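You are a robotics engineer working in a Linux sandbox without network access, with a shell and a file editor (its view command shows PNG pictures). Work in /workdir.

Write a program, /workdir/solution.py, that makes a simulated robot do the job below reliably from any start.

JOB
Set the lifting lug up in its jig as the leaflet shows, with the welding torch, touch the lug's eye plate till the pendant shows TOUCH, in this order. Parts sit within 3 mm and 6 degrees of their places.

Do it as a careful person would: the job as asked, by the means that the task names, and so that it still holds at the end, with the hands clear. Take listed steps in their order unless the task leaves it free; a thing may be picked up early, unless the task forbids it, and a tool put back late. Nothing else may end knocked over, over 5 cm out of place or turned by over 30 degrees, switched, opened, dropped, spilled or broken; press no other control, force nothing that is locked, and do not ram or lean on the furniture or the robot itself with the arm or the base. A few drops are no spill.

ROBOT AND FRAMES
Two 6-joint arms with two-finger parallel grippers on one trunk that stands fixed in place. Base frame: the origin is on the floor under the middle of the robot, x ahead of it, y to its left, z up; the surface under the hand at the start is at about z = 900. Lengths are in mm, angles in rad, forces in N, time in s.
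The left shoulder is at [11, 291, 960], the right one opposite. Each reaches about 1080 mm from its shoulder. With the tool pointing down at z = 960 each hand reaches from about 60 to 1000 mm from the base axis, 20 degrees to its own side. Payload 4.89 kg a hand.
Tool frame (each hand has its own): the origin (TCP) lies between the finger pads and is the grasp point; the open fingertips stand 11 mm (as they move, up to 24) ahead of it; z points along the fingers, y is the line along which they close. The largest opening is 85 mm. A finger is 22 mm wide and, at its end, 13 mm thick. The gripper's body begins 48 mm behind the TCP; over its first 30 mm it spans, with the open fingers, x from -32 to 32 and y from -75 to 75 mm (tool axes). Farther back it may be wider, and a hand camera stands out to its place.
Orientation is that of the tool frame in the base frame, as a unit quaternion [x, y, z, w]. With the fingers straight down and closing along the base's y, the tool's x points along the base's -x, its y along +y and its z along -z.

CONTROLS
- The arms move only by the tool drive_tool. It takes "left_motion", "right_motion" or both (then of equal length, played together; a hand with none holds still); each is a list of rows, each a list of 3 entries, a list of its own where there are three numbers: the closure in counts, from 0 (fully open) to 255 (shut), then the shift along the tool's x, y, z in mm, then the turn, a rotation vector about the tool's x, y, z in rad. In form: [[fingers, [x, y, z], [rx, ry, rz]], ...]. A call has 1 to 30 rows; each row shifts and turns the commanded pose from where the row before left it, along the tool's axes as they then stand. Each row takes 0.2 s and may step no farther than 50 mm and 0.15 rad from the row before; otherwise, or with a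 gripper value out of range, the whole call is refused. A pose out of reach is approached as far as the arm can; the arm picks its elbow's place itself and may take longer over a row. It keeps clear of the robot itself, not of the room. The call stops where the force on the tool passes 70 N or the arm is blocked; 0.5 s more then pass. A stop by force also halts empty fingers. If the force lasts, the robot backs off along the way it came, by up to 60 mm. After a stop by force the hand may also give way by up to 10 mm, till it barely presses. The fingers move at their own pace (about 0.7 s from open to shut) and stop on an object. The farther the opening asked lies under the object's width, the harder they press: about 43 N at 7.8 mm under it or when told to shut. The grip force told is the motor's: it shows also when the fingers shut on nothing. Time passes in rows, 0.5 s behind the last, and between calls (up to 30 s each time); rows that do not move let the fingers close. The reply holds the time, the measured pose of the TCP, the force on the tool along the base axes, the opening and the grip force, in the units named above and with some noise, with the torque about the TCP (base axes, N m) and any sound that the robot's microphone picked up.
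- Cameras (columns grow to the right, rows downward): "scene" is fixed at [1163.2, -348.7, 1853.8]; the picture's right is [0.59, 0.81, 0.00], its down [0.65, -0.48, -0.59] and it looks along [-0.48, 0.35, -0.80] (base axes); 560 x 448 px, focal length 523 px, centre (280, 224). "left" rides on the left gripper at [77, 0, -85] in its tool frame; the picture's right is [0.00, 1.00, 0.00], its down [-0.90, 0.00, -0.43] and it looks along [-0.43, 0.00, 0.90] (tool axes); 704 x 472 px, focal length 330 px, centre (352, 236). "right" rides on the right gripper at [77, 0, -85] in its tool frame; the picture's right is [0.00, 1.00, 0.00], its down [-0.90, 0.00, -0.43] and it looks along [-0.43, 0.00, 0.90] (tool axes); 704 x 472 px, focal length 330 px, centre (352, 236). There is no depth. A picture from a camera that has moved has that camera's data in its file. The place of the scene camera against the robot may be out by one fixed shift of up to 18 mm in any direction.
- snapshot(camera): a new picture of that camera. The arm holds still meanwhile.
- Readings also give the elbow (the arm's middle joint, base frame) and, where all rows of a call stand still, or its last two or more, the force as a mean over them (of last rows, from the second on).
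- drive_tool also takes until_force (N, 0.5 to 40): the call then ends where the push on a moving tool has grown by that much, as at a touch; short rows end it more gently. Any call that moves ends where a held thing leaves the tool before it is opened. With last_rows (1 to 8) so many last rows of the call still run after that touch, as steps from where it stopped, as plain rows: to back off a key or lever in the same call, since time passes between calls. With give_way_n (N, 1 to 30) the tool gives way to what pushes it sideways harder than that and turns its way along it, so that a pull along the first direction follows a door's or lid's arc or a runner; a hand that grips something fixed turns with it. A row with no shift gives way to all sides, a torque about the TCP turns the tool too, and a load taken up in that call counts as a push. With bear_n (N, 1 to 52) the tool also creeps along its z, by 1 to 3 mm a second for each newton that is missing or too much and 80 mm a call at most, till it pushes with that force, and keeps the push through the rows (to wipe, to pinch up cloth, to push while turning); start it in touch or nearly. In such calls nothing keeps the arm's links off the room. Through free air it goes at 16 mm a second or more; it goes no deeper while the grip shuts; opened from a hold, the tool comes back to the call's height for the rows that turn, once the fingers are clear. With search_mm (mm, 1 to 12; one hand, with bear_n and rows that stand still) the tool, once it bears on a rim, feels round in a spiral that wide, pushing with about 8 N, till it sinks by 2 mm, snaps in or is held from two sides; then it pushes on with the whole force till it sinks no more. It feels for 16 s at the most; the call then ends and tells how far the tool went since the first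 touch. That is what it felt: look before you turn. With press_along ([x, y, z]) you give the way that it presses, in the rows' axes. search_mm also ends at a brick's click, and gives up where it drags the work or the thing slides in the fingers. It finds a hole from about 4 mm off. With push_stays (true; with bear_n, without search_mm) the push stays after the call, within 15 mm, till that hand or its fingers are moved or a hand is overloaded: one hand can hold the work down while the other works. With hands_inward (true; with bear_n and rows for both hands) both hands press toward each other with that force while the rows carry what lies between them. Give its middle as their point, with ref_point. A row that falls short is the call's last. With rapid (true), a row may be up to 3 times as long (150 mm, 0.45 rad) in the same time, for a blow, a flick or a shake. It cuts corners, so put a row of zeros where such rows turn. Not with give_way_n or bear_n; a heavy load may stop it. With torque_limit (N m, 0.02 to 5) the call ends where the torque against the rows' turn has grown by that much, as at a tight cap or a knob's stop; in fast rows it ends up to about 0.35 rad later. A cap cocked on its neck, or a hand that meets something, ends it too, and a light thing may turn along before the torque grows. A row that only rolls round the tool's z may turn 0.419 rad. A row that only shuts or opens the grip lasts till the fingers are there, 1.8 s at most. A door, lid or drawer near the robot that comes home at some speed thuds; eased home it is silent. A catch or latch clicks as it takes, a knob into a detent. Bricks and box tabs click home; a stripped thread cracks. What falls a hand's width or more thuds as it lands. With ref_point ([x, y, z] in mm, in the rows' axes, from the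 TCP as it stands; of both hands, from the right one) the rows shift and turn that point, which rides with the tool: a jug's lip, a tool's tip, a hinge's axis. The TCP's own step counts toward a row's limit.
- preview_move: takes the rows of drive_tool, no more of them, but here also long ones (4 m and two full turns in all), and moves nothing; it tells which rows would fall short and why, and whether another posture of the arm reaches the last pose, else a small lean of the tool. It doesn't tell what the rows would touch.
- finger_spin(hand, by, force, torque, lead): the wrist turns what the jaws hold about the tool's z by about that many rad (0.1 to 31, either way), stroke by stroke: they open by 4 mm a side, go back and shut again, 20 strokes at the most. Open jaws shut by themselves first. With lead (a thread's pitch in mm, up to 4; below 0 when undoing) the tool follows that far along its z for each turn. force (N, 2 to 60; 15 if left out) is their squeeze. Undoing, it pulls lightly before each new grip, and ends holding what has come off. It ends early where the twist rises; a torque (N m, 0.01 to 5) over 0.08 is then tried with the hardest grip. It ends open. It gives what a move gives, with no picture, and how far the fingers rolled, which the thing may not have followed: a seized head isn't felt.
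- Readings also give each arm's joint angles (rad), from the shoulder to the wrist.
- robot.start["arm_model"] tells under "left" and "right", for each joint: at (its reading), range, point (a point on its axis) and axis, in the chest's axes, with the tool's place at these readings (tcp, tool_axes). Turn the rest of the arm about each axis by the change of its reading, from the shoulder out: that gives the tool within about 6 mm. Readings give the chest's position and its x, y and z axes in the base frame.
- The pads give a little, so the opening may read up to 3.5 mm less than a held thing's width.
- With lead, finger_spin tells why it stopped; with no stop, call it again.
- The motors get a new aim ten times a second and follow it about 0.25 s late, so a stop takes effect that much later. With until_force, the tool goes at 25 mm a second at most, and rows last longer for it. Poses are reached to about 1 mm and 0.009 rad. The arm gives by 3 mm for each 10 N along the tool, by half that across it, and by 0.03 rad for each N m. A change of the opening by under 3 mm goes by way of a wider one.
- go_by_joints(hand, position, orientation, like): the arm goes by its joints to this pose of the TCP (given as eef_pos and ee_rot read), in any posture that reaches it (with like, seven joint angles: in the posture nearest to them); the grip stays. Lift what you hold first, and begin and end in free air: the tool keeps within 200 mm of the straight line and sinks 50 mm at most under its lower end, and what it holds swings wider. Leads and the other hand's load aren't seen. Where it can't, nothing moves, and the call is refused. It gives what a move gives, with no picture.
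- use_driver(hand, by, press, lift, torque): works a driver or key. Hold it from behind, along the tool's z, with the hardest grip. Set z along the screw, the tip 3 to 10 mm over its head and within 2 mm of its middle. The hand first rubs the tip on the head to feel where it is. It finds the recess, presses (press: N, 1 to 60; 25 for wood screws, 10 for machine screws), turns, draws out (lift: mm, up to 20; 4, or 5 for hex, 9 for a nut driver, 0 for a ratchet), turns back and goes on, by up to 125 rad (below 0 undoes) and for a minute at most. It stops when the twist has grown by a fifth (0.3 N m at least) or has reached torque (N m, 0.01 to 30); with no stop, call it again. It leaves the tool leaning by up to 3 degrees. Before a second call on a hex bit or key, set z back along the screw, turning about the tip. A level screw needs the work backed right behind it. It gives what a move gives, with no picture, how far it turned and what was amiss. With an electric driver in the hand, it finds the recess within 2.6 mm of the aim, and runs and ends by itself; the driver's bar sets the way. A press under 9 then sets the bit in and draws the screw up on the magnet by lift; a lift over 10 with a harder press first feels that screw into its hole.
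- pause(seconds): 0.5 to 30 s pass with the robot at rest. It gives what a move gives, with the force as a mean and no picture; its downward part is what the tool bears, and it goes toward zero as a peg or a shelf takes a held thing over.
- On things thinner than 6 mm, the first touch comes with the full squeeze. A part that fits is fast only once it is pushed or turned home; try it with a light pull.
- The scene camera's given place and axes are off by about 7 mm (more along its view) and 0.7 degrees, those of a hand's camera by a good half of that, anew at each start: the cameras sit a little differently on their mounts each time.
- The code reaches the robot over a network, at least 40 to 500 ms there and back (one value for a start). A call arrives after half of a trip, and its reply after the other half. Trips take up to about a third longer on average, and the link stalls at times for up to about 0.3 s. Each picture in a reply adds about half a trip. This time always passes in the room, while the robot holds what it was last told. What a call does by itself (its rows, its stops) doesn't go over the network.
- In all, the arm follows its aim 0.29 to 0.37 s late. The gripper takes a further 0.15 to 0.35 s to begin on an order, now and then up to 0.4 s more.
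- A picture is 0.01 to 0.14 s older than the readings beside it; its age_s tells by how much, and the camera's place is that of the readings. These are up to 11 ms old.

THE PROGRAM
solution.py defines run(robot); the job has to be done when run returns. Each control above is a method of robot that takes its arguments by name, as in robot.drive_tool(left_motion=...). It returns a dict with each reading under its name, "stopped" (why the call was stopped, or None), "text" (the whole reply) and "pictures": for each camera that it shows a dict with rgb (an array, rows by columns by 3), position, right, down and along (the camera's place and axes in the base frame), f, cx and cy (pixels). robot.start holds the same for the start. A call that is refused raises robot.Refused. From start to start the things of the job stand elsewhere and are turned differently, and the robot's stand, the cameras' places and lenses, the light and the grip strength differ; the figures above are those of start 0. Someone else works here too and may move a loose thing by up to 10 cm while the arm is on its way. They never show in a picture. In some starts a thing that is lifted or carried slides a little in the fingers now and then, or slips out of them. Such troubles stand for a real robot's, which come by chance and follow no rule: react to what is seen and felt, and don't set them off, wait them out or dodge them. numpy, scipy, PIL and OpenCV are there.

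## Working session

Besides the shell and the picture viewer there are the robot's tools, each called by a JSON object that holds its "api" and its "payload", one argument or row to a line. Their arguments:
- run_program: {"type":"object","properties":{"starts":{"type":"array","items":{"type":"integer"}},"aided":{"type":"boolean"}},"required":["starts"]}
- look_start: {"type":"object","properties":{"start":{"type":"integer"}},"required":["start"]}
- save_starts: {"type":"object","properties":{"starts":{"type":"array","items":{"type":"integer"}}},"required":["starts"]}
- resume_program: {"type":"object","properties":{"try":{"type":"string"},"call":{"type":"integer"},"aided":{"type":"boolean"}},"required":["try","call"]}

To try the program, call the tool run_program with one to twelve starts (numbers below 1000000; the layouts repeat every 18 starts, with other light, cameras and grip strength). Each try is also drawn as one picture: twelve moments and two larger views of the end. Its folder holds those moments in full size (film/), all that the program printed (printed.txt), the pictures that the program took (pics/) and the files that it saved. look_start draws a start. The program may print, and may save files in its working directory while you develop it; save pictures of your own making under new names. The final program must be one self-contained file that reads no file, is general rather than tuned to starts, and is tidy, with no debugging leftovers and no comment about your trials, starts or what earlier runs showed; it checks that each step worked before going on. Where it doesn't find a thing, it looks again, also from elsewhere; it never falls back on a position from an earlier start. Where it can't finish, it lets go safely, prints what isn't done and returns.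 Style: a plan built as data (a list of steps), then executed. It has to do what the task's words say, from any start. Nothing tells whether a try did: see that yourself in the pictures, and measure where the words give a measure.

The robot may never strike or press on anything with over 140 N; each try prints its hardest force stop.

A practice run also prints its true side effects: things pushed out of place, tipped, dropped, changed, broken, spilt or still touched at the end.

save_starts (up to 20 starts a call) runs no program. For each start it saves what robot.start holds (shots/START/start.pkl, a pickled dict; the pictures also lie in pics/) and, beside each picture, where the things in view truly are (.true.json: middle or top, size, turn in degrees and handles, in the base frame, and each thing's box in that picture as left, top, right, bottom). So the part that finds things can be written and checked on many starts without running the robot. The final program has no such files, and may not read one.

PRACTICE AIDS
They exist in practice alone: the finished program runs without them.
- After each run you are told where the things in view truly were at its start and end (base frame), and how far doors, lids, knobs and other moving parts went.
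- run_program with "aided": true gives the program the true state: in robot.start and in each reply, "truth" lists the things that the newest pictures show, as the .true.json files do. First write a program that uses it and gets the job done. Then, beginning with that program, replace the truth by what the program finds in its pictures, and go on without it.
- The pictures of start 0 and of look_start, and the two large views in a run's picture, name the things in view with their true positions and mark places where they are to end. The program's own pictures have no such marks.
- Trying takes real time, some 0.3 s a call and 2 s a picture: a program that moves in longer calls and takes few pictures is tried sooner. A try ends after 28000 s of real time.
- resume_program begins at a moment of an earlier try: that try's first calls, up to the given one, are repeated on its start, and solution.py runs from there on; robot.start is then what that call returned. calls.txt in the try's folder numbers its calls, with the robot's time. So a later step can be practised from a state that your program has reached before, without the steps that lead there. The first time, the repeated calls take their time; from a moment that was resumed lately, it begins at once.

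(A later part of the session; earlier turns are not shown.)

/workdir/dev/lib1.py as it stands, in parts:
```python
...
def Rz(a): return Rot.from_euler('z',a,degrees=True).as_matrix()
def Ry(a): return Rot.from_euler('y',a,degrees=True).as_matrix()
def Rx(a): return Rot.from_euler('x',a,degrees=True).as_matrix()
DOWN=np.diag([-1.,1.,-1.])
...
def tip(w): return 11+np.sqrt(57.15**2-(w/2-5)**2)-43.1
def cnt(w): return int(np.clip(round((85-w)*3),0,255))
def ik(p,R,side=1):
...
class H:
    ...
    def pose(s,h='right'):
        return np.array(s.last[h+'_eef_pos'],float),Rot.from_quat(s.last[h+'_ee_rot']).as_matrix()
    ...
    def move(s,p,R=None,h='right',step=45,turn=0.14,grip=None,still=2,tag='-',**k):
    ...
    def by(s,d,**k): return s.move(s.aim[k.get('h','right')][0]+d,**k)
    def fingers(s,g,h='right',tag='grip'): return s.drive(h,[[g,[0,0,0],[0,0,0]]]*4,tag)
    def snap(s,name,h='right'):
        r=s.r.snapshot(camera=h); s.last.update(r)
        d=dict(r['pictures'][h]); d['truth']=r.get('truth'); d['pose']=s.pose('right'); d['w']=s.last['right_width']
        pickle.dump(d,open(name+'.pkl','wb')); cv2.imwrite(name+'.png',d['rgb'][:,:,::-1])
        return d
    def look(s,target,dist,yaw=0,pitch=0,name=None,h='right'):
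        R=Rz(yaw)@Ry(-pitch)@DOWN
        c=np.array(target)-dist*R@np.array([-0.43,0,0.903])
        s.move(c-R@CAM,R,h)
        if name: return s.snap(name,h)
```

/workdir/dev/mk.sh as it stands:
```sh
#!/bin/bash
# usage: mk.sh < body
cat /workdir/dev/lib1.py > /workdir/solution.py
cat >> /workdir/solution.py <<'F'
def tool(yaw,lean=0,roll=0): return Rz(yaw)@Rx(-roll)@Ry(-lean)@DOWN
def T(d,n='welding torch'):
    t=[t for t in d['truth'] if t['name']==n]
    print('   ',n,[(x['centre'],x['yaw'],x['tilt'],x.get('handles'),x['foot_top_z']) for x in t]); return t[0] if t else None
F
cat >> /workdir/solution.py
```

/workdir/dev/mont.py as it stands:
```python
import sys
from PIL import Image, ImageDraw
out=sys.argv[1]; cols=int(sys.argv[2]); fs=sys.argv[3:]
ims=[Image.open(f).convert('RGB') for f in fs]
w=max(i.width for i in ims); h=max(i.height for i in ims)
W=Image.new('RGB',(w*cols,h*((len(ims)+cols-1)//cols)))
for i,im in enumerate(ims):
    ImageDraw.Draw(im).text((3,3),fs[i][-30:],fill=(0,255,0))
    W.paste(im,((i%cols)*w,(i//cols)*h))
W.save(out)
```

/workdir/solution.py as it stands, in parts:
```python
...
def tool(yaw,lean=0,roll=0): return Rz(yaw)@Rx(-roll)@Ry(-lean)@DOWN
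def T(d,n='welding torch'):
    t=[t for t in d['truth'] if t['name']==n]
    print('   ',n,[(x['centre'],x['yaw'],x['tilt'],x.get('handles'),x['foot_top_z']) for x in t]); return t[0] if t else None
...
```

{"api": "resume_program", "payload": {
  "try": "014_start3",
  "call": 149,
  "aided": true
}}

```text
start 3: the program ran to its end; ended at 295 s after 17 calls; force stops 0; side effects: lug leaflet is still touched; picture: runs/015_start3/film.png
truly, at the start (base frame, mm): lug jig middle [535.0, 115.0, 946.0], turned -90.0 degrees; slotted pad middle [456.0, -146.0, 912.0], turned -179.0 degrees; eye plate middle [583.0, -205.0, 949.0], turned -90.0 degrees; gusset middle [583.0, -52.0, 929.0], turned 0.0 degrees; gusset middle [583.0, -112.0, 929.0], turned 0.0 degrees; locating pin middle [511.0, -215.0, 930.0], turned -90.0 degrees; welding torch middle [904.0, 188.0, 917.0], turned 118.0 degrees; parts board middle [535.0, -150.0, 915.0], turned -90.0 degrees; arc enable button middle [682.0, -224.0, 961.0], slid to -0.0 (shut 0.0, open 2.0); clear button middle [683.0, -259.0, 963.0], slid to -0.0 (shut 0.0, open 2.0)
truly, at the end (base frame, mm): lug jig middle [535.0, 115.0, 946.0], turned -90.0 degrees; slotted pad middle [525.0, 115.0, 920.0], turned 90.0 degrees; eye plate middle [526.0, 114.0, 955.0], turned -90.0 degrees; gusset middle [541.0, 114.0, 936.0], turned 0.0 degrees; gusset middle [510.0, 114.0, 936.0], turned 180.0 degrees; locating pin middle [548.0, 115.0, 972.0], turned -89.0 degrees; welding torch middle [700.0, 175.0, 970.0], turned 77.0 degrees; torch nozzle middle [559.0, 115.0, 1006.0], turned 77.0 degrees; torch trigger middle [709.0, 173.0, 972.0], turned to -0.0 degrees (shut 0.0, open 9.0); upright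 steel tab middle [732.0, 245.0, 929.0], turned -90.0 degrees; steel base plate middle [691.0, 253.0, 905.0], turned -90.0 degrees; red welding magnet middle [780.0, 282.0, 943.0], turned 0.0 degrees; short stop pin middle [679.0, 370.0, 910.0], turned -90.0 degrees; parts board middle [534.0, -150.0, 915.0], turned -90.0 degrees; voltage trim knob middle [722.0, -214.0, 971.0], turned to -0.0 degrees (shut -90.0, open 90.0); arc enable button middle [682.0, -224.0, 961.0], slid to -0.0 (shut 0.0, open 2.0)
truly, parts that move: arc enable button slides from 0 (shut) to 2 (open) mm: -0 at the start, -0 to -0 on the way, -0 at the end; clear button slides from 0 (shut) to 2 (open) mm: -0 at the start, -0 to -0 on the way, -0 at the end; torch trigger turns from 0 (shut) to 9 (open) degrees: -0 at the start, -0 to -0 on the way, -0 at the end; voltage trim knob turns from -90 (shut) to 90 (open) degrees: -0 at the start, -0 to -0 on the way, -0 at the end; pendant power switch turns from -12 (shut) to 12 (open) degrees: 12 at the start, 12 to 12 on the way, 12 at the end
go [ 601.8  119.3 1048.7] e [0.23 2.33 0.14] [ 0.1   0.6  -0.47] F [13.21, 3.06, -8.86] M [0.07, 0.39, -0.12] w 17.2 39.0  
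    welding torch [([689.0, 172.0, 995.0], 75.0, 100, [[750.0, 176.0, 996.0]], [892.0, 1098.0])]
    torch nozzle [([547.0, 116.0, 1030.0], 75.0, 100, None, [1009.0, 1051.0])]
touch [ 603.5  118.3 1033.7] e [ 1.93  1.33 15.14] [ 0.45  0.65 -0.4 ] F [11.3, 2.3, -8.1] M [0.17, 0.23, 0.06] w 17.2 38.9 stopped in row 10 (right hand): the force on the tool changed by as much as was asked; the commanded pose now lies on the row's line, as far along as the tool got 
    welding torch [([690.0, 171.0, 980.0], 75.0, 99, [[751.0, 175.0, 981.0]], [878.0, 1082.0])]
    torch nozzle [([548.0, 115.0, 1015.0], 75.0, 99, None, [995.0, 1036.0])]
None
up [ 602.6  118.6 1045.9] e [-0.9  0.3  0.2] [-0.6  -0.18 -0.06] F [12.74, 3.45, -8.5] M [0.06, 0.42, -0.04] w 17.2 38.6  
back [ 613.9  119.5 1046.8] e [-2.6  0.2  1.1] [-0.35 -0.23  0.41] F [9.06, 2.58, -7.75] M [0.04, 0.44, 0.21] w 17.7 39.1  
touch [ 614.6  119.7 1024.1] e [-1.9  0.4  8.4] [-0.07 -0.82  0.48] F [5.6, 2.1, -3.0] M [0.26, 0.12, 0.31] w 17.4 38.2 stopped in row 18 (right hand): the force on the tool changed by as much as was asked; the commanded pose now lies on the row's line, as far along as the tool got 
    welding torch [([700.0, 175.0, 970.0], 77.0, 100, [[761.0, 181.0, 971.0]], [867.0, 1073.0])]
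    torch nozzle [([560.0, 115.0, 1006.0], 77.0, 100, None, [985.0, 1027.0])]
None
```

```bash
cd /workdir/runs/015_start3; cat > /tmp/a.py <<'E'
from PIL import Image
W=Image.new('RGB',(704,472))
for i in range(6): W.paste(Image.open(f's{i}.png').crop((110,340,155,380)).resize((234,208),Image.BICUBIC),(i%3*234,i//3*236))
W.save('/tmp/p.png')
Image.open('s1.png').crop((160,100,420,310)).resize((650,470),Image.BICUBIC).save(f'/tmp/q.png')
E
python3 /tmp/a.py; python3 ../../dev/mont.py /tmp/m.png 2 h1.png h3.png /tmp/q.png /tmp/p.png
```

```text
(no output)
```

View /tmp/m.png

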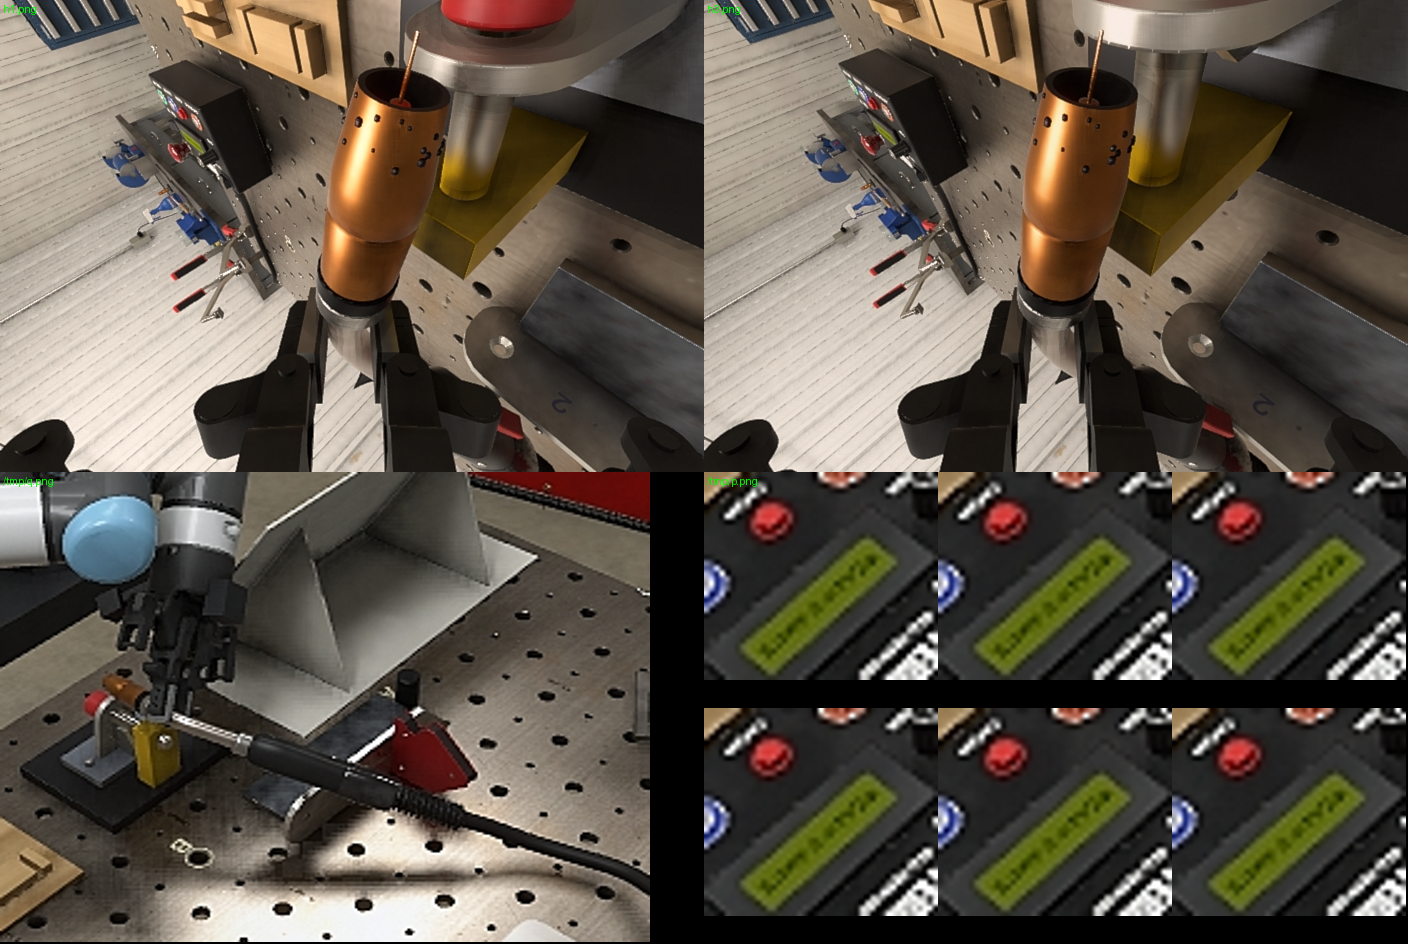

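```bash
cd /workdir; dev/mk.sh <<'E'
def run(robot):
    h=H(robot); B=np.array([60,-420.])
    def where(n):
        t=T(h.snap(n,'scene')); hp=np.array(t['handles'][0]); print('      dist',np.linalg.norm(hp[:2]-B)); return hp,t['yaw']-45
    h.move([700,-100,1120],tool(38,20),grip=cnt(40)); hp,yaw=where('s0')
    for k,(d,y1) in enumerate([((-115,-60),55),((-70,-110),55),((-120,-60),40)]):
        P=hp+Rz(yaw)@[-163,10,0]; P[2]=917
        for lean in range(10,50,3):
            R=tool(yaw-35,lean); G=P-R[:,2]*(tip(17)-10)
            if ik(G,R)[1]<797: break
        print('lean',lean)
        h.move(G+[-60,-30,100],R); h.move(G-R[:,2]*50); h.move(G,until_force=10); h.by(G-h.pose()[0],until_force=10); h.fingers(255)
        h1=np.array([1000+d[0],229+d[1],917.]); R1=Rz(y1-yaw)@R; G1=h1+Rz(y1-yaw)@(G-hp); G1[2]=G[2]
        h.move(G1+[0,0,4],R1,step=10,turn=.04,still=3,tag='drag'); h.by([0,0,-4],tag='down')
        for i in range(9):
            F=np.array(h.last['right_mean force']); n=np.linalg.norm(F[:2])
            if n<1.0 or F[:2]@[.87,.5]<0.5: break
            M=h.last['right_moment'][2]
            h.move(h.aim['right'][0]+np.r_[F[:2]/n*10,0],Rz(np.clip(M*6,-3,3))@h.aim['right'][1],step=5,still=3,tag='back')
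        where(f'a{k}'); h.fingers(cnt(40)); h.move(h.aim['right'][0]+[-30,-20,80]); where(f'b{k}'); robot.pause(seconds=10); hp,yaw=where(f'c{k}')
E
```

```text
(no output)
```

{"api": "run_program", "payload": {
  "starts": [1],
  "aided": true
}}

```text
start 1: the program ran to its end; ended at 115 s after 49 calls; force stops 0; side effects: none; picture: runs/016_start1/film.png
truly, at the start (base frame, mm): lug jig middle [585.0, 115.0, 946.0], turned -90.0 degrees; slotted pad middle [538.0, -36.0, 917.0], turned 65.0 degrees; eye plate middle [633.0, -205.0, 949.0], turned -90.0 degrees; gusset middle [633.0, -52.0, 929.0], turned 0.0 degrees; gusset middle [633.0, -112.0, 929.0], turned 0.0 degrees; locating pin middle [561.0, -215.0, 930.0], turned -90.0 degrees; welding torch middle [954.0, 188.0, 917.0], turned 118.0 degrees; parts board middle [585.0, -150.0, 915.0], turned -90.0 degrees; clear button middle [733.0, -259.0, 963.0], slid to -0.0 (shut 0.0, open 2.0); arc enable button middle [732.0, -224.0, 961.0], slid to -0.0 (shut 0.0, open 2.0); gas test button middle [735.0, -294.0, 961.0], slid to -0.0 (shut 0.0, open 2.0); wire jog button middle [736.0, -329.0, 961.0], slid to -0.0 (shut 0.0, open 2.0); voltage trim knob middle [772.0, -214.0, 971.0], turned to -0.0 degrees (shut -90.0, open 90.0); jog direction switch middle [777.0, -331.0, 964.0], turned to -12.0 degrees (shut -12.0, open 12.0); control pendant middle [781.0, -275.0, 933.0], turned -88.0 degrees; emergency stop button middle [812.0, -329.0, 979.0], slid to 0.0 (shut 0.0, open 5.0)
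truly, at the end (base frame, mm): lug jig middle [585.0, 115.0, 946.0], turned -90.0 degrees; slotted pad middle [538.0, -36.0, 917.0], turned 65.0 degrees; eye plate middle [633.0, -205.0, 949.0], turned -90.0 degrees; gusset middle [633.0, -52.0, 929.0], turned 0.0 degrees; gusset middle [633.0, -112.0, 929.0], turned 0.0 degrees; locating pin middle [561.0, -215.0, 930.0], turned -90.0 degrees; welding torch middle [853.0, 186.0, 917.0], turned 98.0 degrees; torch nozzle middle [741.0, 76.0, 917.0], turned 98.0 degrees; torch trigger middle [863.0, 186.0, 917.0], turned to -0.0 degrees (shut 0.0, open 9.0); upright steel tab middle [782.0, 245.0, 929.0], turned -90.0 degrees; steel base plate middle [741.0, 253.0, 905.0], turned -90.0 degrees; red welding magnet middle [830.0, 282.0, 943.0], turned 0.0 degrees; voltage trim knob middle [772.0, -214.0, 971.0], turned to -0.0 degrees (shut -90.0, open 90.0); parts board middle [585.0, -150.0, 915.0], turned -90.0 degrees; pendant power switch middle [812.0, -214.0, 964.0], turned to 12.0 degrees (shut -12.0, open 12.0); arc enable button middle [732.0, -224.0, 961.0], slid to -0.0 (shut 0.0, open 2.0)
truly, parts that move: clear button slides from 0 (shut) to 2 (open) mm: -0 at the start, -0 to -0 on the way, -0 at the end; arc enable button slides from 0 (shut) to 2 (open) mm: -0 at the start, -0 to -0 on the way, -0 at the end; gas test button slides from 0 (shut) to 2 (open) mm: -0 at the start, -0 to -0 on the way, -0 at the end; wire jog button slides from 0 (shut) to 2 (open) mm: -0 at the start, -0 to -0 on the way, -0 at the end; voltage trim knob turns from -90 (shut) to 90 (open) degrees: -0 at the start, -0 to -0 on the way, -0 at the end; jog direction switch turns from -12 (shut) to 12 (open) degrees: -12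 at the start, -12 to -12 on the way, -12 at the end; emergency stop button slides from 0 (shut) to 5 (open) mm: 0 at the start, 0 to 0 on the way, 0 at the end; pendant power switch turns from -12 (shut) to 12 (open) degrees: 12 at the start, 12 to 12 on the way, 12 at the end
3] w 17.9 34.8  
drag [822.3  -9.5 931.2] e [ 0.58  1.69 -2.99] [-0.14  0.38 -0.2 ] F [5.25, 4.17, -3.1] M [0.02, 0.05, -0.1] w 17.9 35.0  
down [822.1  -9.5 930.8] e [0.38 1.69 0.61] [-0.21  0.12 -0.22] F [5.33, 4.41, 1.79] M [-0.07, 0.06, -0.1] w 17.9 34.7  
back [829.2  -4.4 930.8] e [-0.23  0.41  0.61] [0.08 0.25 1.06] F [0.48, 0.8, 0.74] M [-0.11, 0.11, 0.4] w 17.9 34.7  
    welding torch [([879.0, 100.0, 917.0], 101.0, 91, [[934.0, 127.0, 917.0]], [895.0, 938.0])]
      dist 1031.0601340368078
grip [829.5  -4.5 930.5] e [0.07 0.31 0.31] [-0.06 -0.06 -0.09] F [0.26, 0.07, -0.07] M [0.02, 0.01, -0.02] w 40.5 0.0  
    welding torch [([919.0, 124.0, 917.0], 113.0, 90, [[968.0, 161.0, 917.0]], [900.0, 934.0])]
      dist 1077.9726341609976
    welding torch [([919.0, 124.0, 917.0], 113.0, 90, [[968.0, 161.0, 917.0]], [900.0, 934.0])]
      dist 1077.9726341609976
lean 16
grip [894.4  11.  931.6] e [ 0.47 -0.04  0.07] [ 0.22 -0.08 -0.98] F [0.83, 0.44, -0.04] M [0.01, -0.01, -0.54] w 17.8 34.4  
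drag [747.5  71.2 933.8] e [ 2.9  -0.33 -1.56] [ 0.05 -0.23 -0.36] F [8.12, 3.0, -3.47] M [-0.01, -0.08, -0.26] w 17.1 35.2  
down [747.2  71.2 931.5] e [ 2.6  -0.33  0.14] [ 0.19 -0.45 -0.46] F [7.69, 2.39, -1.78] M [0.11, -0.19, -0.28] w 17.1 35.4  
back [754.4  74.8 931.6] e [0.25 0.31 0.24] [-0.23 -0.12  0.82] F [2.01, 0.89, 0.18] M [0.04, -0.04, 0.36] w 17.1 35.0  
back [763.6  78.7 931.5] e [0.3  0.16 0.14] [-0.22 -0.24  0.27] F [2.29, -0.23, 0.54] M [-0.06, 0.02, 0.18] w 17.1 35.0  
back [773.3  78.  931.4] e [0.05 0.46 0.04] [ 0.04 -0.13  0.62] F [0.36, 1.14, -0.24] M [0.03, -0.01, 0.39] w 17.1 34.8  
back [776.3  86.7 931.5] e [ 0.04 -0.38  0.14] [-0.   -0.15  0.25] F [1.85, -1.02, 0.45] M [-0.05, -0.05, 0.07] w 17.1 34.9  
back [785.1  82.3 931.6] e [0.08 0.05 0.24] [0.24 0.1  0.44] F [0.31, 1.99, 0.01] M [-0.05, 0.08, 0.32] w 17.1 34.7  
back [787.5  86.7 931.2] e [ 0.95 -5.43 -0.16] [ 0.06 -0.17  0.01] F [-0.14, -11.94, 1.97] M [0.15, -0.13, 0.18] w 17.1 35.0  
    welding torch [([847.0, 186.0, 917.0], 96.0, 90, [[905.0, 207.0, 917.0]], [899.0, 935.0])]
      dist 1052.2138565899995
grip [787.7  85.9 931.4] e [ 1.15 -6.23  0.04] [ 0.37 -0.14  0.29] F [-0.58, -1.06, -0.24] M [0.01, -0.01, 0.03] w 39.9 0.1  
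    welding torch [([853.0, 186.0, 917.0], 98.0, 90, [[910.0, 209.0, 917.0]], [899.0, 935.0])]
      dist 1057.421864725711
    welding torch [([853.0, 186.0, 917.0], 98.0, 90, [[910.0, 209.0, 917.0]], [899.0, 935.0])]
      dist 1057.421864725711
```

```bash
cd /workdir/runs/016_start1; sed -e 's/ e \[[^]]*\] \[[^]]*\]//' printed.txt | cut -c1-130
```

```text
    welding torch [([954.0, 188.0, 917.0], 118.0, 90, [[1000.0, 229.0, 917.0]], [900.0, 934.0])]
      dist 1142.2788626250597
lean 31
grip [937.2  71.2 930.8] F [0.76, 0.32, 1.22] M [0.09, 0.03, -0.13] w 18.4 34.6  
drag [779.2  39.5 930.9] F [9.52, 4.05, -2.89] M [-0.1, -0.02, -0.96] w 18.4 34.7  
down [779.   39.6 930.7] F [10.14, 4.68, 2.23] M [-0.08, 0.04, -0.87] w 18.4 34.6  
back [785.1  43.5 931. ] F [0.07, 0.69, 2.81] M [0.09, -0.03, 0.36] w 17.9 34.6  
    welding torch [([843.0, 144.0, 916.0], 97.0, 92, [[900.0, 166.0, 918.0]], [891.0, 942.0])]
      dist 1024.2050575934488
grip [786.3  42.6 929.7] F [2.57, 0.92, 0.87] M [-0.01, -0.01, -0.09] w 41.0 0.1  
    welding torch [([954.0, 192.0, 917.0], 111.0, 90, [[1004.0, 228.0, 917.0]], [900.0, 934.0])]
      dist 1145.0065501996048
    welding torch [([954.0, 192.0, 917.0], 111.0, 90, [[1004.0, 228.0, 917.0]], [900.0, 934.0])]
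      dist 1145.0065501996048
lean 28
grip [923.2  79.4 930.7] F [1.38, -0.29, 1.84] M [-0.12, 0.05, -0.13] w 17.9 34.8  
drag [822.3  -9.5 931.2] F [5.25, 4.17, -3.1] M [0.02, 0.05, -0.1] w 17.9 35.0  
down [822.1  -9.5 930.8] F [5.33, 4.41, 1.79] M [-0.07, 0.06, -0.1] w 17.9 34.7  
back [829.2  -4.4 930.8] F [0.48, 0.8, 0.74] M [-0.11, 0.11, 0.4] w 17.9 34.7  
    welding torch [([879.0, 100.0, 917.0], 101.0, 91, [[934.0, 127.0, 917.0]], [895.0, 938.0])]
      dist 1031.0601340368078
grip [829.5  -4.5 930.5] F [0.26, 0.07, -0.07] M [0.02, 0.01, -0.02] w 40.5 0.0  
    welding torch [([919.0, 124.0, 917.0], 113.0, 90, [[968.0, 161.0, 917.0]], [900.0, 934.0])]
      dist 1077.9726341609976
    welding torch [([919.0, 124.0, 917.0], 113.0, 90, [[968.0, 161.0, 917.0]], [900.0, 934.0])]
      dist 1077.9726341609976
lean 16
grip [894.4  11.  931.6] F [0.83, 0.44, -0.04] M [0.01, -0.01, -0.54] w 17.8 34.4  
drag [747.5  71.2 933.8] F [8.12, 3.0, -3.47] M [-0.01, -0.08, -0.26] w 17.1 35.2  
down [747.2  71.2 931.5] F [7.69, 2.39, -1.78] M [0.11, -0.19, -0.28] w 17.1 35.4  
back [754.4  74.8 931.6] F [2.01, 0.89, 0.18] M [0.04, -0.04, 0.36] w 17.1 35.0  
back [763.6  78.7 931.5] F [2.29, -0.23, 0.54] M [-0.06, 0.02, 0.18] w 17.1 35.0  
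back [773.3  78.  931.4] F [0.36, 1.14, -0.24] M [0.03, -0.01, 0.39] w 17.1 34.8  
back [776.3  86.7 931.5] F [1.85, -1.02, 0.45] M [-0.05, -0.05, 0.07] w 17.1 34.9  
back [785.1  82.3 931.6] F [0.31, 1.99, 0.01] M [-0.05, 0.08, 0.32] w 17.1 34.7  
back [787.5  86.7 931.2] F [-0.14, -11.94, 1.97] M [0.15, -0.13, 0.18] w 17.1 35.0  
    welding torch [([847.0, 186.0, 917.0], 96.0, 90, [[905.0, 207.0, 917.0]], [899.0, 935.0])]
      dist 1052.2138565899995
grip [787.7  85.9 931.4] F [-0.58, -1.06, -0.24] M [0.01, -0.01, 0.03] w 39.9 0.1  
    welding torch [([853.0, 186.0, 917.0], 98.0, 90, [[910.0, 209.0, 917.0]], [899.0, 935.0])]
      dist 1057.421864725711
    welding torch [([853.0, 186.0, 917.0], 98.0, 90, [[910.0, 209.0, 917.0]], [899.0, 935.0])]
      dist 1057.421864725711
```

```bash
cd /workdir
cat > dev/arm.py <<'E'
import sys; sys.path.insert(0,'dev')
from lib1 import *
def spheres(p,R,side):
    q,d=ik(p,R,side); M=np.diag([1,side,1.]); B=np.array([60,-420,960.])
    er=np.array([np.cos(q[0]),np.sin(q[0]),0]); el=np.array([-er[1],er[0],0]); up=np.array([0,0,1.])
    E=B+425*(np.sin(q[1])*er+np.cos(q[1])*up); W=E+392*(np.sin(q[1]+q[2])*er+np.cos(q[1]+q[2])*up)
    z=M@R[:,2]; C=M@p-242*z; a=(C-W-134*el)/100
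    S=[]
    def seg(u,v,r,n=8): S.extend([np.r_[M@(u+(v-u)*t),r] for t in np.linspace(0,1,n)])
    seg(B+138*el,E+138*el,56); seg(E,E+150*el,62,4); seg(E+7*el,W+7*el,44,14); seg(W-10*el,W+134*el,45,5); seg(W+134*el-20*a,C,45,5); seg(C-25*z,C+150*z,43)
    for t,r in (([80,0,-99],28),([-44,0,-108],28),([0,55,-50],22),([0,-55,-50],22),([0,55,-80],22),([0,-55,-80],22),([0,0,-60],32),([0,0,-10],25)): S.append(np.r_[p+R@t,r])
    return np.array(S),q,d
def leaf(S,off):
    P=S[:,:3]-np.r_[off,0]-[339,145,900]; e=np.array([191,0,265.])/326.7
    s=np.clip(P@e,0,326.7); y=np.clip(P[:,1],0,420); D=P-s[:,None]*e-y[:,None]*[0,1,0]
    c=np.linalg.norm(D,axis=1)-S[:,3]; return c.min(),c.argmin()
def gap(S,T): return (np.linalg.norm(S[:,None,:3]-T[None,:,:3],axis=2)-S[:,None,3]-T[None,:,3]).min()
def tool(yaw,lean=0,roll=0): return Rz(yaw)@Rx(-roll)@Ry(-lean)@DOWN
OFFS=[(0,0),(150,100),(150,0),(100,100),(50,50),(150,50),(100,150),(50,0),(50,100),(0,150),(0,100)]
if __name__=='__main__':
  for u0,pitch,beta in [(30,0,0),(30,-10,0),(30,0,10),(30,-10,10),(30,10,10),(30,10,20),(10,0,10)]:
    rel=lambda F,rho: F@Rx(beta)@Ry(-pitch)@DOWN
    out=[]
    for off in OFFS:
        O=np.r_[off,0]
        F=Rz(36)@Ry(22); bend=O+[520,-50,1100]; Fr=F@Rx(-15)
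        Rr=Fr@Rz(-73)@tool(38,28); Sr,qr,dr=spheres(bend-13*Rr[:,2],Rr,1)
        Hd=bend+Fr@[163+u0,-10,0]; Rl=rel(Fr,0); Sl,ql,dl=spheres(Hd-10*Rl[:,2],Rl,-1)
        r=[dl,leaf(Sl,off)[0],leaf(Sr,off)[0],gap(Sl,Sr)]
        cs=[];ds=[]
        for tp in ([386,-27,994],[420,49,994],[454,9,994],[391,20,994]):
            F=Rz(30)@Ry(5)@Rx(-50); Hd=O+tp+F@[233+u0,-80.5,0]; Rl=rel(F,0); S,q,d=spheres(Hd-10*Rl[:,2],Rl,-1); cs.append(leaf(S,off)[0]); ds.append(d)
        out.append(r+[min(cs),max(ds),np.degrees(q[5])])
    out=np.array(out); print(u0,pitch,beta,'hand d',out[:,0].max().round(),'leafL',out[:,1].min().round(),'leafR',out[:,2].min().round(),'gap',out[:,3].min().round(),'touch leaf',out[:,4].round(),'d',out[:,5].max().round(),'q6',out[:,6].min().round())
E
python3 dev/arm.py
```

```text
30 0 0 hand d 790.0 leafL 42.0 leafR 95.0 gap 75.0 touch leaf [-36. -44. -36. -45. -42. -41. -42. -36. -43. -39. -44.] d 659.0 q6 -44.0
30 -10 0 hand d 814.0 leafL 11.0 leafR 95.0 gap 79.0 touch leaf [-41. -29. -43. -29. -32. -35. -23. -42. -28. -21. -27.] d 689.0 q6 -33.0
30 0 10 hand d 834.0 leafL 12.0 leafR 95.0 gap 79.0 touch leaf [-29. -18. -28. -17. -23. -23. -10. -29. -16.  -8. -16.] d 689.0 q6 -42.0
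30 -10 10 hand d 857.0 leafL -1.0 leafR 95.0 gap 54.0 touch leaf [-15.   0. -13.   0.  -6.  -6.   7. -14.   1.   9.   1.] d 720.0 q6 -33.0
30 10 10 hand d 811.0 leafL 41.0 leafR 95.0 gap 64.0 touch leaf [-36. -26. -35. -25. -31. -31. -21. -36. -25. -20. -25.] d 663.0 q6 -49.0
30 10 20 hand d 852.0 leafL 21.0 leafR 95.0 gap 57.0 touch leaf [-7.  0. -6.  0. -3. -3.  4. -7.  0.  4.  0.] d 696.0 q6 -47.0
10 0 10 hand d 827.0 leafL 21.0 leafR 95.0 gap 60.0 touch leaf [-24. -12. -23. -12. -18. -18.  -5. -24. -11.  -3. -10.] d 676.0 q6 -43.0
```

```bash
cd /workdir; cat > /tmp/a.py <<'E'
import sys; sys.path.insert(0,'dev')
from arm import *
def ev(u0,pitch,beta,bend0,yawh,slh,rh,yt,st,rt):
    rel=lambda F: F@Rx(beta)@Ry(-pitch)@DOWN
    out=[]
    for off in OFFS:
        O=np.r_[off,0]
        Fr=Rz(yawh)@Ry(slh)@Rx(-rh); bend=O+bend0
        Rr=Fr@Rz(-73)@tool(38,28); Sr,qr,dr=spheres(bend-13*Rr[:,2],Rr,1)
        Hd=bend+Fr@[163+u0,-10,0]; Rl=rel(Fr); Sl,ql,dl=spheres(Hd-10*Rl[:,2],Rl,-1)
        r=[dl,leaf(Sl,off)[0],leaf(Sr,off)[0],gap(Sl,Sr)]
        cs=[];ds=[]
        for tp in ([386,-27,994],[420,49,994],[454,9,994],[391,20,994]):
            F=Rz(yt)@Ry(st)@Rx(-rt); Hd=O+tp+F@[233+u0,-80.5,0]; Rl=rel(F); S,q,d=spheres(Hd-10*Rl[:,2],Rl,-1); cs.append(leaf(S,off)[0]); ds.append(d)
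        out.append(r+[min(cs),max(ds),np.degrees(q[5])])
    out=np.array(out); print(u0,pitch,beta,bend0,yt,st,rt,'| hand d',out[:,0].max().round(),'leafL',out[:,1].min().round(),'leafR',out[:,2].min().round(),'gap',out[:,3].min().round(),'touch leaf',out[:,4].min().round(),'d',out[:,5].max().round(),'npitch',np.degrees(np.arcsin((F@[-.707,.707,0])[2])).round())
for u0,pitch,beta,b in [(45,0,10,[450,-30,1150]),(45,0,15,[450,-30,1150]),(45,0,15,[430,-10,1150]),(45,0,20,[420,-10,1130]),(45,-5,15,[420,-10,1130]),(45,5,20,[440,-10,1130]),(30,0,15,[440,-10,1130])]:
    for yt,st,rt in [(30,0,30),(30,0,40),(25,3,40)]:
        ev(u0,pitch,beta,b,30,22,15,yt,st,rt)
E
python3 /tmp/a.py
```

```text
45 0 10 [450, -30, 1150] 30 0 30 | hand d 818.0 leafL 61.0 leafR 113.0 gap 57.0 touch leaf 34.0 d 766.0 npitch -21.0
45 0 10 [450, -30, 1150] 30 0 40 | hand d 818.0 leafL 61.0 leafR 113.0 gap 57.0 touch leaf 17.0 d 729.0 npitch -27.0
45 0 10 [450, -30, 1150] 25 3 40 | hand d 818.0 leafL 61.0 leafR 113.0 gap 57.0 touch leaf 7.0 d 754.0 npitch -25.0
45 0 15 [450, -30, 1150] 30 0 30 | hand d 837.0 leafL 59.0 leafR 113.0 gap 46.0 touch leaf 43.0 d 784.0 npitch -21.0
45 0 15 [450, -30, 1150] 30 0 40 | hand d 837.0 leafL 59.0 leafR 113.0 gap 46.0 touch leaf 32.0 d 747.0 npitch -27.0
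45 0 15 [450, -30, 1150] 25 3 40 | hand d 837.0 leafL 59.0 leafR 113.0 gap 46.0 touch leaf 21.0 d 771.0 npitch -25.0
45 0 15 [430, -10, 1150] 30 0 30 | hand d 814.0 leafL 52.0 leafR 111.0 gap 38.0 touch leaf 43.0 d 784.0 npitch -21.0
45 0 15 [430, -10, 1150] 30 0 40 | hand d 814.0 leafL 52.0 leafR 111.0 gap 38.0 touch leaf 32.0 d 747.0 npitch -27.0
45 0 15 [430, -10, 1150] 25 3 40 | hand d 814.0 leafL 52.0 leafR 111.0 gap 38.0 touch leaf 21.0 d 771.0 npitch -25.0
45 0 20 [420, -10, 1130] 30 0 30 | hand d 816.0 leafL 52.0 leafR 109.0 gap 24.0 touch leaf 38.0 d 803.0 npitch -21.0
45 0 20 [420, -10, 1130] 30 0 40 | hand d 816.0 leafL 52.0 leafR 109.0 gap 24.0 touch leaf 39.0 d 765.0 npitch -27.0
45 0 20 [420, -10, 1130] 25 3 40 | hand d 816.0 leafL 52.0 leafR 109.0 gap 24.0 touch leaf 32.0 d 788.0 npitch -25.0
45 -5 15 [420, -10, 1130] 30 0 30 | hand d 810.0 leafL 55.0 leafR 109.0 gap 21.0 touch leaf 37.0 d 800.0 npitch -21.0
45 -5 15 [420, -10, 1130] 30 0 40 | hand d 810.0 leafL 55.0 leafR 109.0 gap 21.0 touch leaf 31.0 d 762.0 npitch -27.0
45 -5 15 [420, -10, 1130] 25 3 40 | hand d 810.0 leafL 55.0 leafR 109.0 gap 21.0 touch leaf 26.0 d 788.0 npitch -25.0
45 5 20 [440, -10, 1130] 30 0 30 | hand d 819.0 leafL 54.0 leafR 96.0 gap 39.0 touch leaf 44.0 d 788.0 npitch -21.0
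45 5 20 [440, -10, 1130] 30 0 40 | hand d 819.0 leafL 54.0 leafR 96.0 gap 39.0 touch leaf 38.0 d 750.0 npitch -27.0
45 5 20 [440, -10, 1130] 25 3 40 | hand d 819.0 leafL 54.0 leafR 96.0 gap 39.0 touch leaf 29.0 d 772.0 npitch -25.0
30 0 15 [440, -10, 1130] 30 0 30 | hand d 808.0 leafL 54.0 leafR 96.0 gap 44.0 touch leaf 46.0 d 775.0 npitch -21.0
30 0 15 [440, -10, 1130] 30 0 40 | hand d 808.0 leafL 54.0 leafR 96.0 gap 44.0 touch leaf 30.0 d 737.0 npitch -27.0
30 0 15 [440, -10, 1130] 25 3 40 | hand d 808.0 leafL 54.0 leafR 96.0 gap 44.0 touch leaf 24.0 d 761.0 npitch -25.0
```

```bash
cd /workdir; dev/mk.sh <<'E'
def frame(P,A,roll=0):
    d=A-P; return Rz(np.degrees(np.arctan2(d[1],d[0])))@Ry(np.degrees(np.arctan2(-d[2],np.hypot(*d[:2]))))@Rx(-roll)
def torch(d):
    t=T(d); n=T(d,'torch nozzle'); g=T(d,'torch trigger')
    Hp=np.array(t['handles'][0]); return Hp,n and np.array(n['centre'])
def run(robot):
    h=H(robot); O=np.array([100,100,0.]); H0=np.array([950,229,917.])
    h.move([650,0,1120],tool(100),grip=cnt(40)); 
    R0=tool(38,25); P=H0+Rz(73)@[-163,10,0]; G=P-R0[:,2]*(tip(17)-11); A=H0+Rz(73)@[195,-55,-27]
    h.move(G+[-60,-30,100],R0); h.move(G-R0[:,2]*50); h.move(G,until_force=10); h.by(G-h.pose()[0],until_force=10); h.fingers(255)
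    for p,ro in [((740,-40,960),0),((670,-50,1030),0),((580,-50,1090),5),((460,-20,1110),10)]:
        F=frame(O+p,A,ro); R=F@Rz(-73)@R0
        h.move(O+p-R[:,2]*13,R,step=12,turn=.05,still=3,tag='go')
    h.snap('h0'); t=T(h.snap('s0','scene')); Hp=np.array(t['handles'][0])
    p,R=h.pose(); bend=p+R[:,2]*13; F=frame(bend-F[:,1]*10,Hp,10); print('F',F[:,0])
    Rl=F@Rx(10)@Ry(-5)@DOWN; Gl=Hp+F[:,0]*25-Rl[:,2]*5
    print(ik(Gl,Rl,-1),ik(Gl-Rl[:,2]*70,tool(30),-1))
    h.move([450,300,1350],tool(30),h='left'); h.move(Gl+[0,0,230],h='left'); h.move(Gl-Rl[:,2]*60,Rl,h='left',tag='pre'); h.snap('l0','left')
    h.move(Gl,h='left',until_force=6,tag='down'); h.snap('l1','left'); h.fingers(255,'left'); print(h.last['right_contact_force'])
    h.fingers(cnt(60)); print('left',h.last['left_contact_force'],h.last['left_moment']); h.move(p-R[:,2]*70); h.snap('h1'); T(h.snap('s1','scene')); h.snap('l2','left')
    h.look(O+[425,15,1000],230,70,25); 
    rel=F.T@Rl; F=Rz(30)@Rx(-32); Rl=F@rel
    h.move(O+[425,15,1035]+F@[258,-80.5,0]-Rl[:,2]*5,Rl,h='left',step=12,turn=.05,still=3,tag='over'); d=h.snap('h2'); T(d); T(d,'torch nozzle'); T(h.snap('s2','scene'))
E
```

```text
(no output)
```

{"api": "resume_program", "payload": {
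  "try": "010_start3",
  "call": 115,
  "aided": true
}}

```text
start 3: the program ran to its end; ended at 275 s after 29 calls; force stops 0; side effects: none; picture: runs/017_start3/film.png
truly, at the start (base frame, mm): lug jig middle [535.0, 115.0, 946.0], turned -90.0 degrees; slotted pad middle [456.0, -146.0, 912.0], turned -179.0 degrees; eye plate middle [583.0, -205.0, 949.0], turned -90.0 degrees; gusset middle [583.0, -52.0, 929.0], turned 0.0 degrees; gusset middle [583.0, -112.0, 929.0], turned 0.0 degrees; locating pin middle [511.0, -215.0, 930.0], turned -90.0 degrees; welding torch middle [904.0, 188.0, 917.0], turned 118.0 degrees; parts board middle [535.0, -150.0, 915.0], turned -90.0 degrees; arc enable button middle [682.0, -224.0, 961.0], slid to -0.0 (shut 0.0, open 2.0); clear button middle [683.0, -259.0, 963.0], slid to -0.0 (shut 0.0, open 2.0)
truly, at the end (base frame, mm): lug jig middle [535.0, 115.0, 946.0], turned -90.0 degrees; slotted pad middle [525.0, 115.0, 920.0], turned 90.0 degrees; eye plate middle [526.0, 114.0, 955.0], turned -90.0 degrees; gusset middle [541.0, 114.0, 936.0], turned 0.0 degrees; gusset middle [510.0, 114.0, 936.0], turned 180.0 degrees; locating pin middle [548.0, 115.0, 972.0], turned -89.0 degrees; welding torch middle [881.0, 152.0, 917.0], turned 105.0 degrees; upright steel tab middle [732.0, 245.0, 929.0], turned -90.0 degrees; red welding magnet middle [780.0, 282.0, 943.0], turned 0.0 degrees; torch trigger middle [891.0, 153.0, 917.0], turned to -0.0 degrees (shut 0.0, open 9.0); steel base plate middle [691.0, 253.0, 905.0], turned -90.0 degrees; torch nozzle middle [784.0, 29.0, 917.0], turned 103.0 degrees; short stop pin middle [679.0, 370.0, 910.0], turned -90.0 degrees; parts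 board middle [534.0, -150.0, 915.0], turned -90.0 degrees; arc enable button middle [682.0, -224.0, 961.0], slid to -0.0 (shut 0.0, open 2.0); welding pliers middle [890.0, 530.0, 1007.0], turned -13.0 degrees
truly, parts that move: arc enable button slides from 0 (shut) to 2 (open) mm: -0 at the start, -0 to -0 on the way, -0 at the end; clear button slides from 0 (shut) to 2 (open) mm: -0 at the start, -0 to -0 on the way, -0 at the end; voltage trim knob turns from -90 (shut) to 90 (open) degrees: -0 at the start, -0 to -0 on the way, -0 at the end; pendant power switch turns from -12 (shut) to 12 (open) degrees: 12 at the start, 12 to 12 on the way, 12 at the end; gas test button slides from 0 (shut) to 2 (open) mm: -0 at the start, -0 to -0 on the way, -0 at the end; torch trigger turns from 0 (shut) to 9 (open) degrees: -0 at the start, -0 to -0 on the way, -0 at the end
grip [888.   72.3 930.2] e [-2.07  0.86  1.03] [ 0.15  0.15 -0.08] F [0.0, 0.82, 0.75] M [-0.13, 0.06, -0.08] w 17.9 39.0  
go [834.4  61.2 971.9] e [-1.64  1.52 -0.48] [-0.07  0.19  0.12] F [1.43, 2.63, -5.22] M [-0.04, 0.09, 0.42] w 17.9 39.0  
go [ 766.8   51.9 1041.3] e [-0.25  0.53 -1.29] [-0.29  0.04 -0.59] F [4.64, 2.79, -7.2] M [-0.2, 0.0, 0.03] w 17.6 39.5  
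go [ 679.3   51.7 1100.7] e [ 2.16 -1.33 -1.61] [-0.06 -0.89 -1.84] F [12.74, 4.37, -9.0] M [-0.12, -0.38, -0.67] w 17.6 38.8  
go [ 560.1   83.3 1120.1] e [ 3.19 -0.84 -1.83] [ 0.06 -0.18 -1.08] F [10.54, 3.08, -8.51] M [-0.06, -0.15, -0.12] w 17.6 38.8  
    welding torch [([638.0, 148.0, 1061.0], 81.0, 86, [[698.0, 151.0, 1050.0]], [987.0, 1135.0])]
F [ 0.79  0.49 -0.37]
(array([ 0.12,  0.63,  0.96,  1.35,  1.39, -0.65]), np.float64(725.6245201198013)) (array([ 0.16,  0.53,  0.97,  1.5 ,  1.57, -0.68]), np.float64(723.6674362363452))
pre [ 540.4  254.5 1324.1] e [-193.08   81.54  220.95] [  8.32 -14.1   -1.82] F [-1.1, -0.2, 0.7] M [0.01, -0.01, 0.0] w 85.1 0.0  
down [ 540.4  254.5 1324. ] e [-178.59   90.51  278.37] [0. 0. 0.] F [0.4, -0.1, -0.6] M [-0.04, -0.02, -0.01] w 85.1 0.0  
grip [ 540.1  254.5 1324.2] e [-0.3  0.   0.2] [ 0.08  0.14 -0.  ] F [-0.14, 0.05, -0.14] M [0.01, 0.01, -0.01] w 0.0 31.1  
[10.1, 3.1, -8.2]
grip [ 559.4   83.  1120.1] e [ 2.49 -1.14 -1.83] [ 0.32 -0.23 -1.39] F [1.73, 0.56, -1.45] M [-0.01, 0.01, -0.01] w 59.5 0.0  
left [-0.4, -0.3, -0.4] [-0.01, 0.0, -0.03]
    welding torch [([881.0, 152.0, 917.0], 105.0, 90, [[935.0, 183.0, 917.0]], [900.0, 934.0])]
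over [ 784.1  187.3 1081.9] e [ 2.84  1.02 -0.38] [ 0.35 -0.4   0.13] F [-0.8, -0.1, 0.9] M [0.02, 0.0, 0.0] w 0.0 30.7  
over [ 784.1  187.3 1081.8] e [ 2.84  1.02 -0.48] [ 0.35 -0.4   0.13] F [0.04, 0.08, -0.18] M [0.01, -0.01, -0.01] w 0.0 30.5  
    welding torch [([881.0, 152.0, 917.0], 105.0, 90, [[935.0, 183.0, 917.0]], [900.0, 934.0])]
    torch nozzle [([784.0, 29.0, 917.0], 103.0, 89, None, [905.0, 930.0])]
    welding torch [([881.0, 152.0, 917.0], 105.0, 90, [[935.0, 183.0, 917.0]], [900.0, 934.0])]
```

```bash
cd /workdir/runs/017_start3; python3 ../../dev/mont.py /tmp/m.png 3 s0.png l1.png h1.png s1.png h2.png s2.png
```

```text
(no output)
```

View /tmp/m.png

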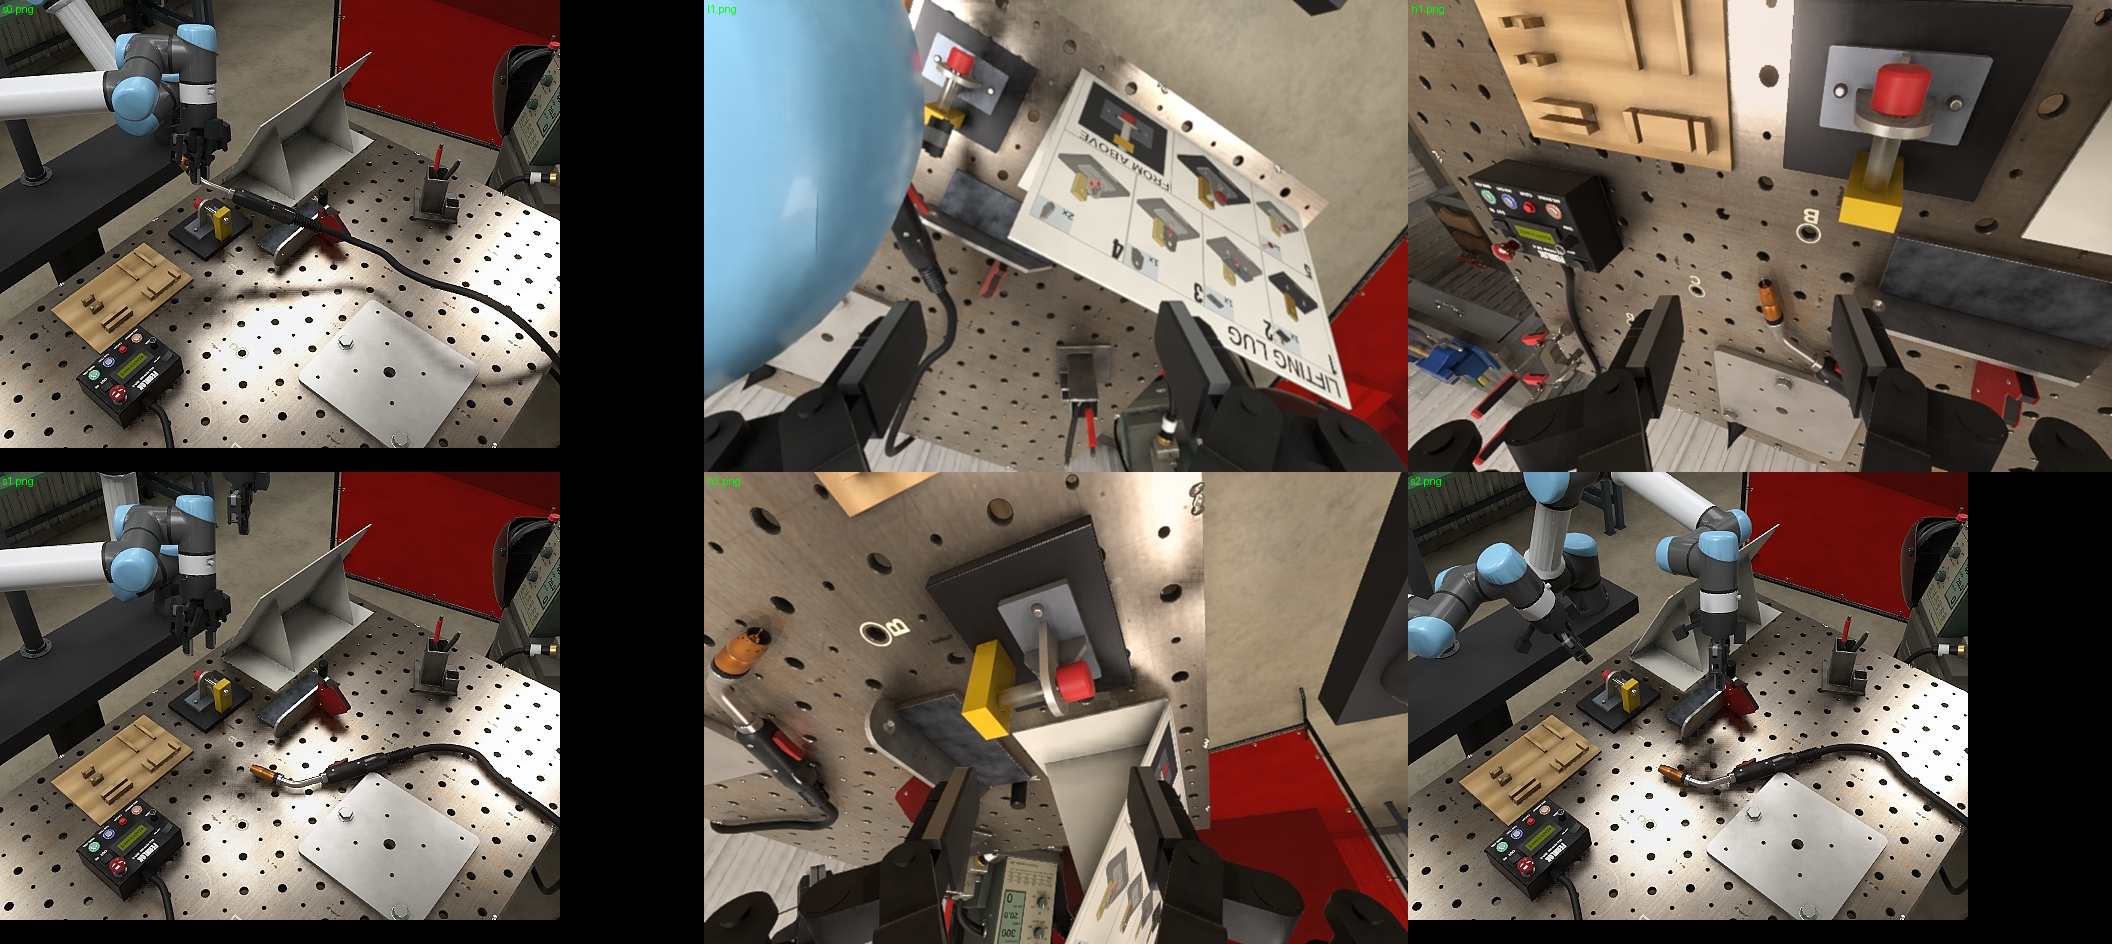

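```bash
cd /workdir; python3 - <<'E'
s=open('solution.py').read()
s=s.replace("R0=tool(38,25)","R0=tool(38,30)")
s=s.replace("    h.move([650,0,1120],tool(100),grip=cnt(40)); \n","    h.move([650,-100,1120],tool(100),grip=cnt(40)); h.move([450,300,1350],tool(30),h='left'); h.move(O+[650,130,1300],h='left',tag='wait')\n")
s=s.replace("h.move([450,300,1350],tool(30),h='left'); h.move(Gl+[0,0,230],h='left'); h.move(Gl-Rl[:,2]*60","h.move(Gl-Rl[:,2]*60")
s=s.replace("    h.fingers(cnt(60))","    if h.last['left_width']<20: return\n    h.fingers(cnt(60))")
open('solution.py','w').write(s)
E
```

```text
(no output)
```

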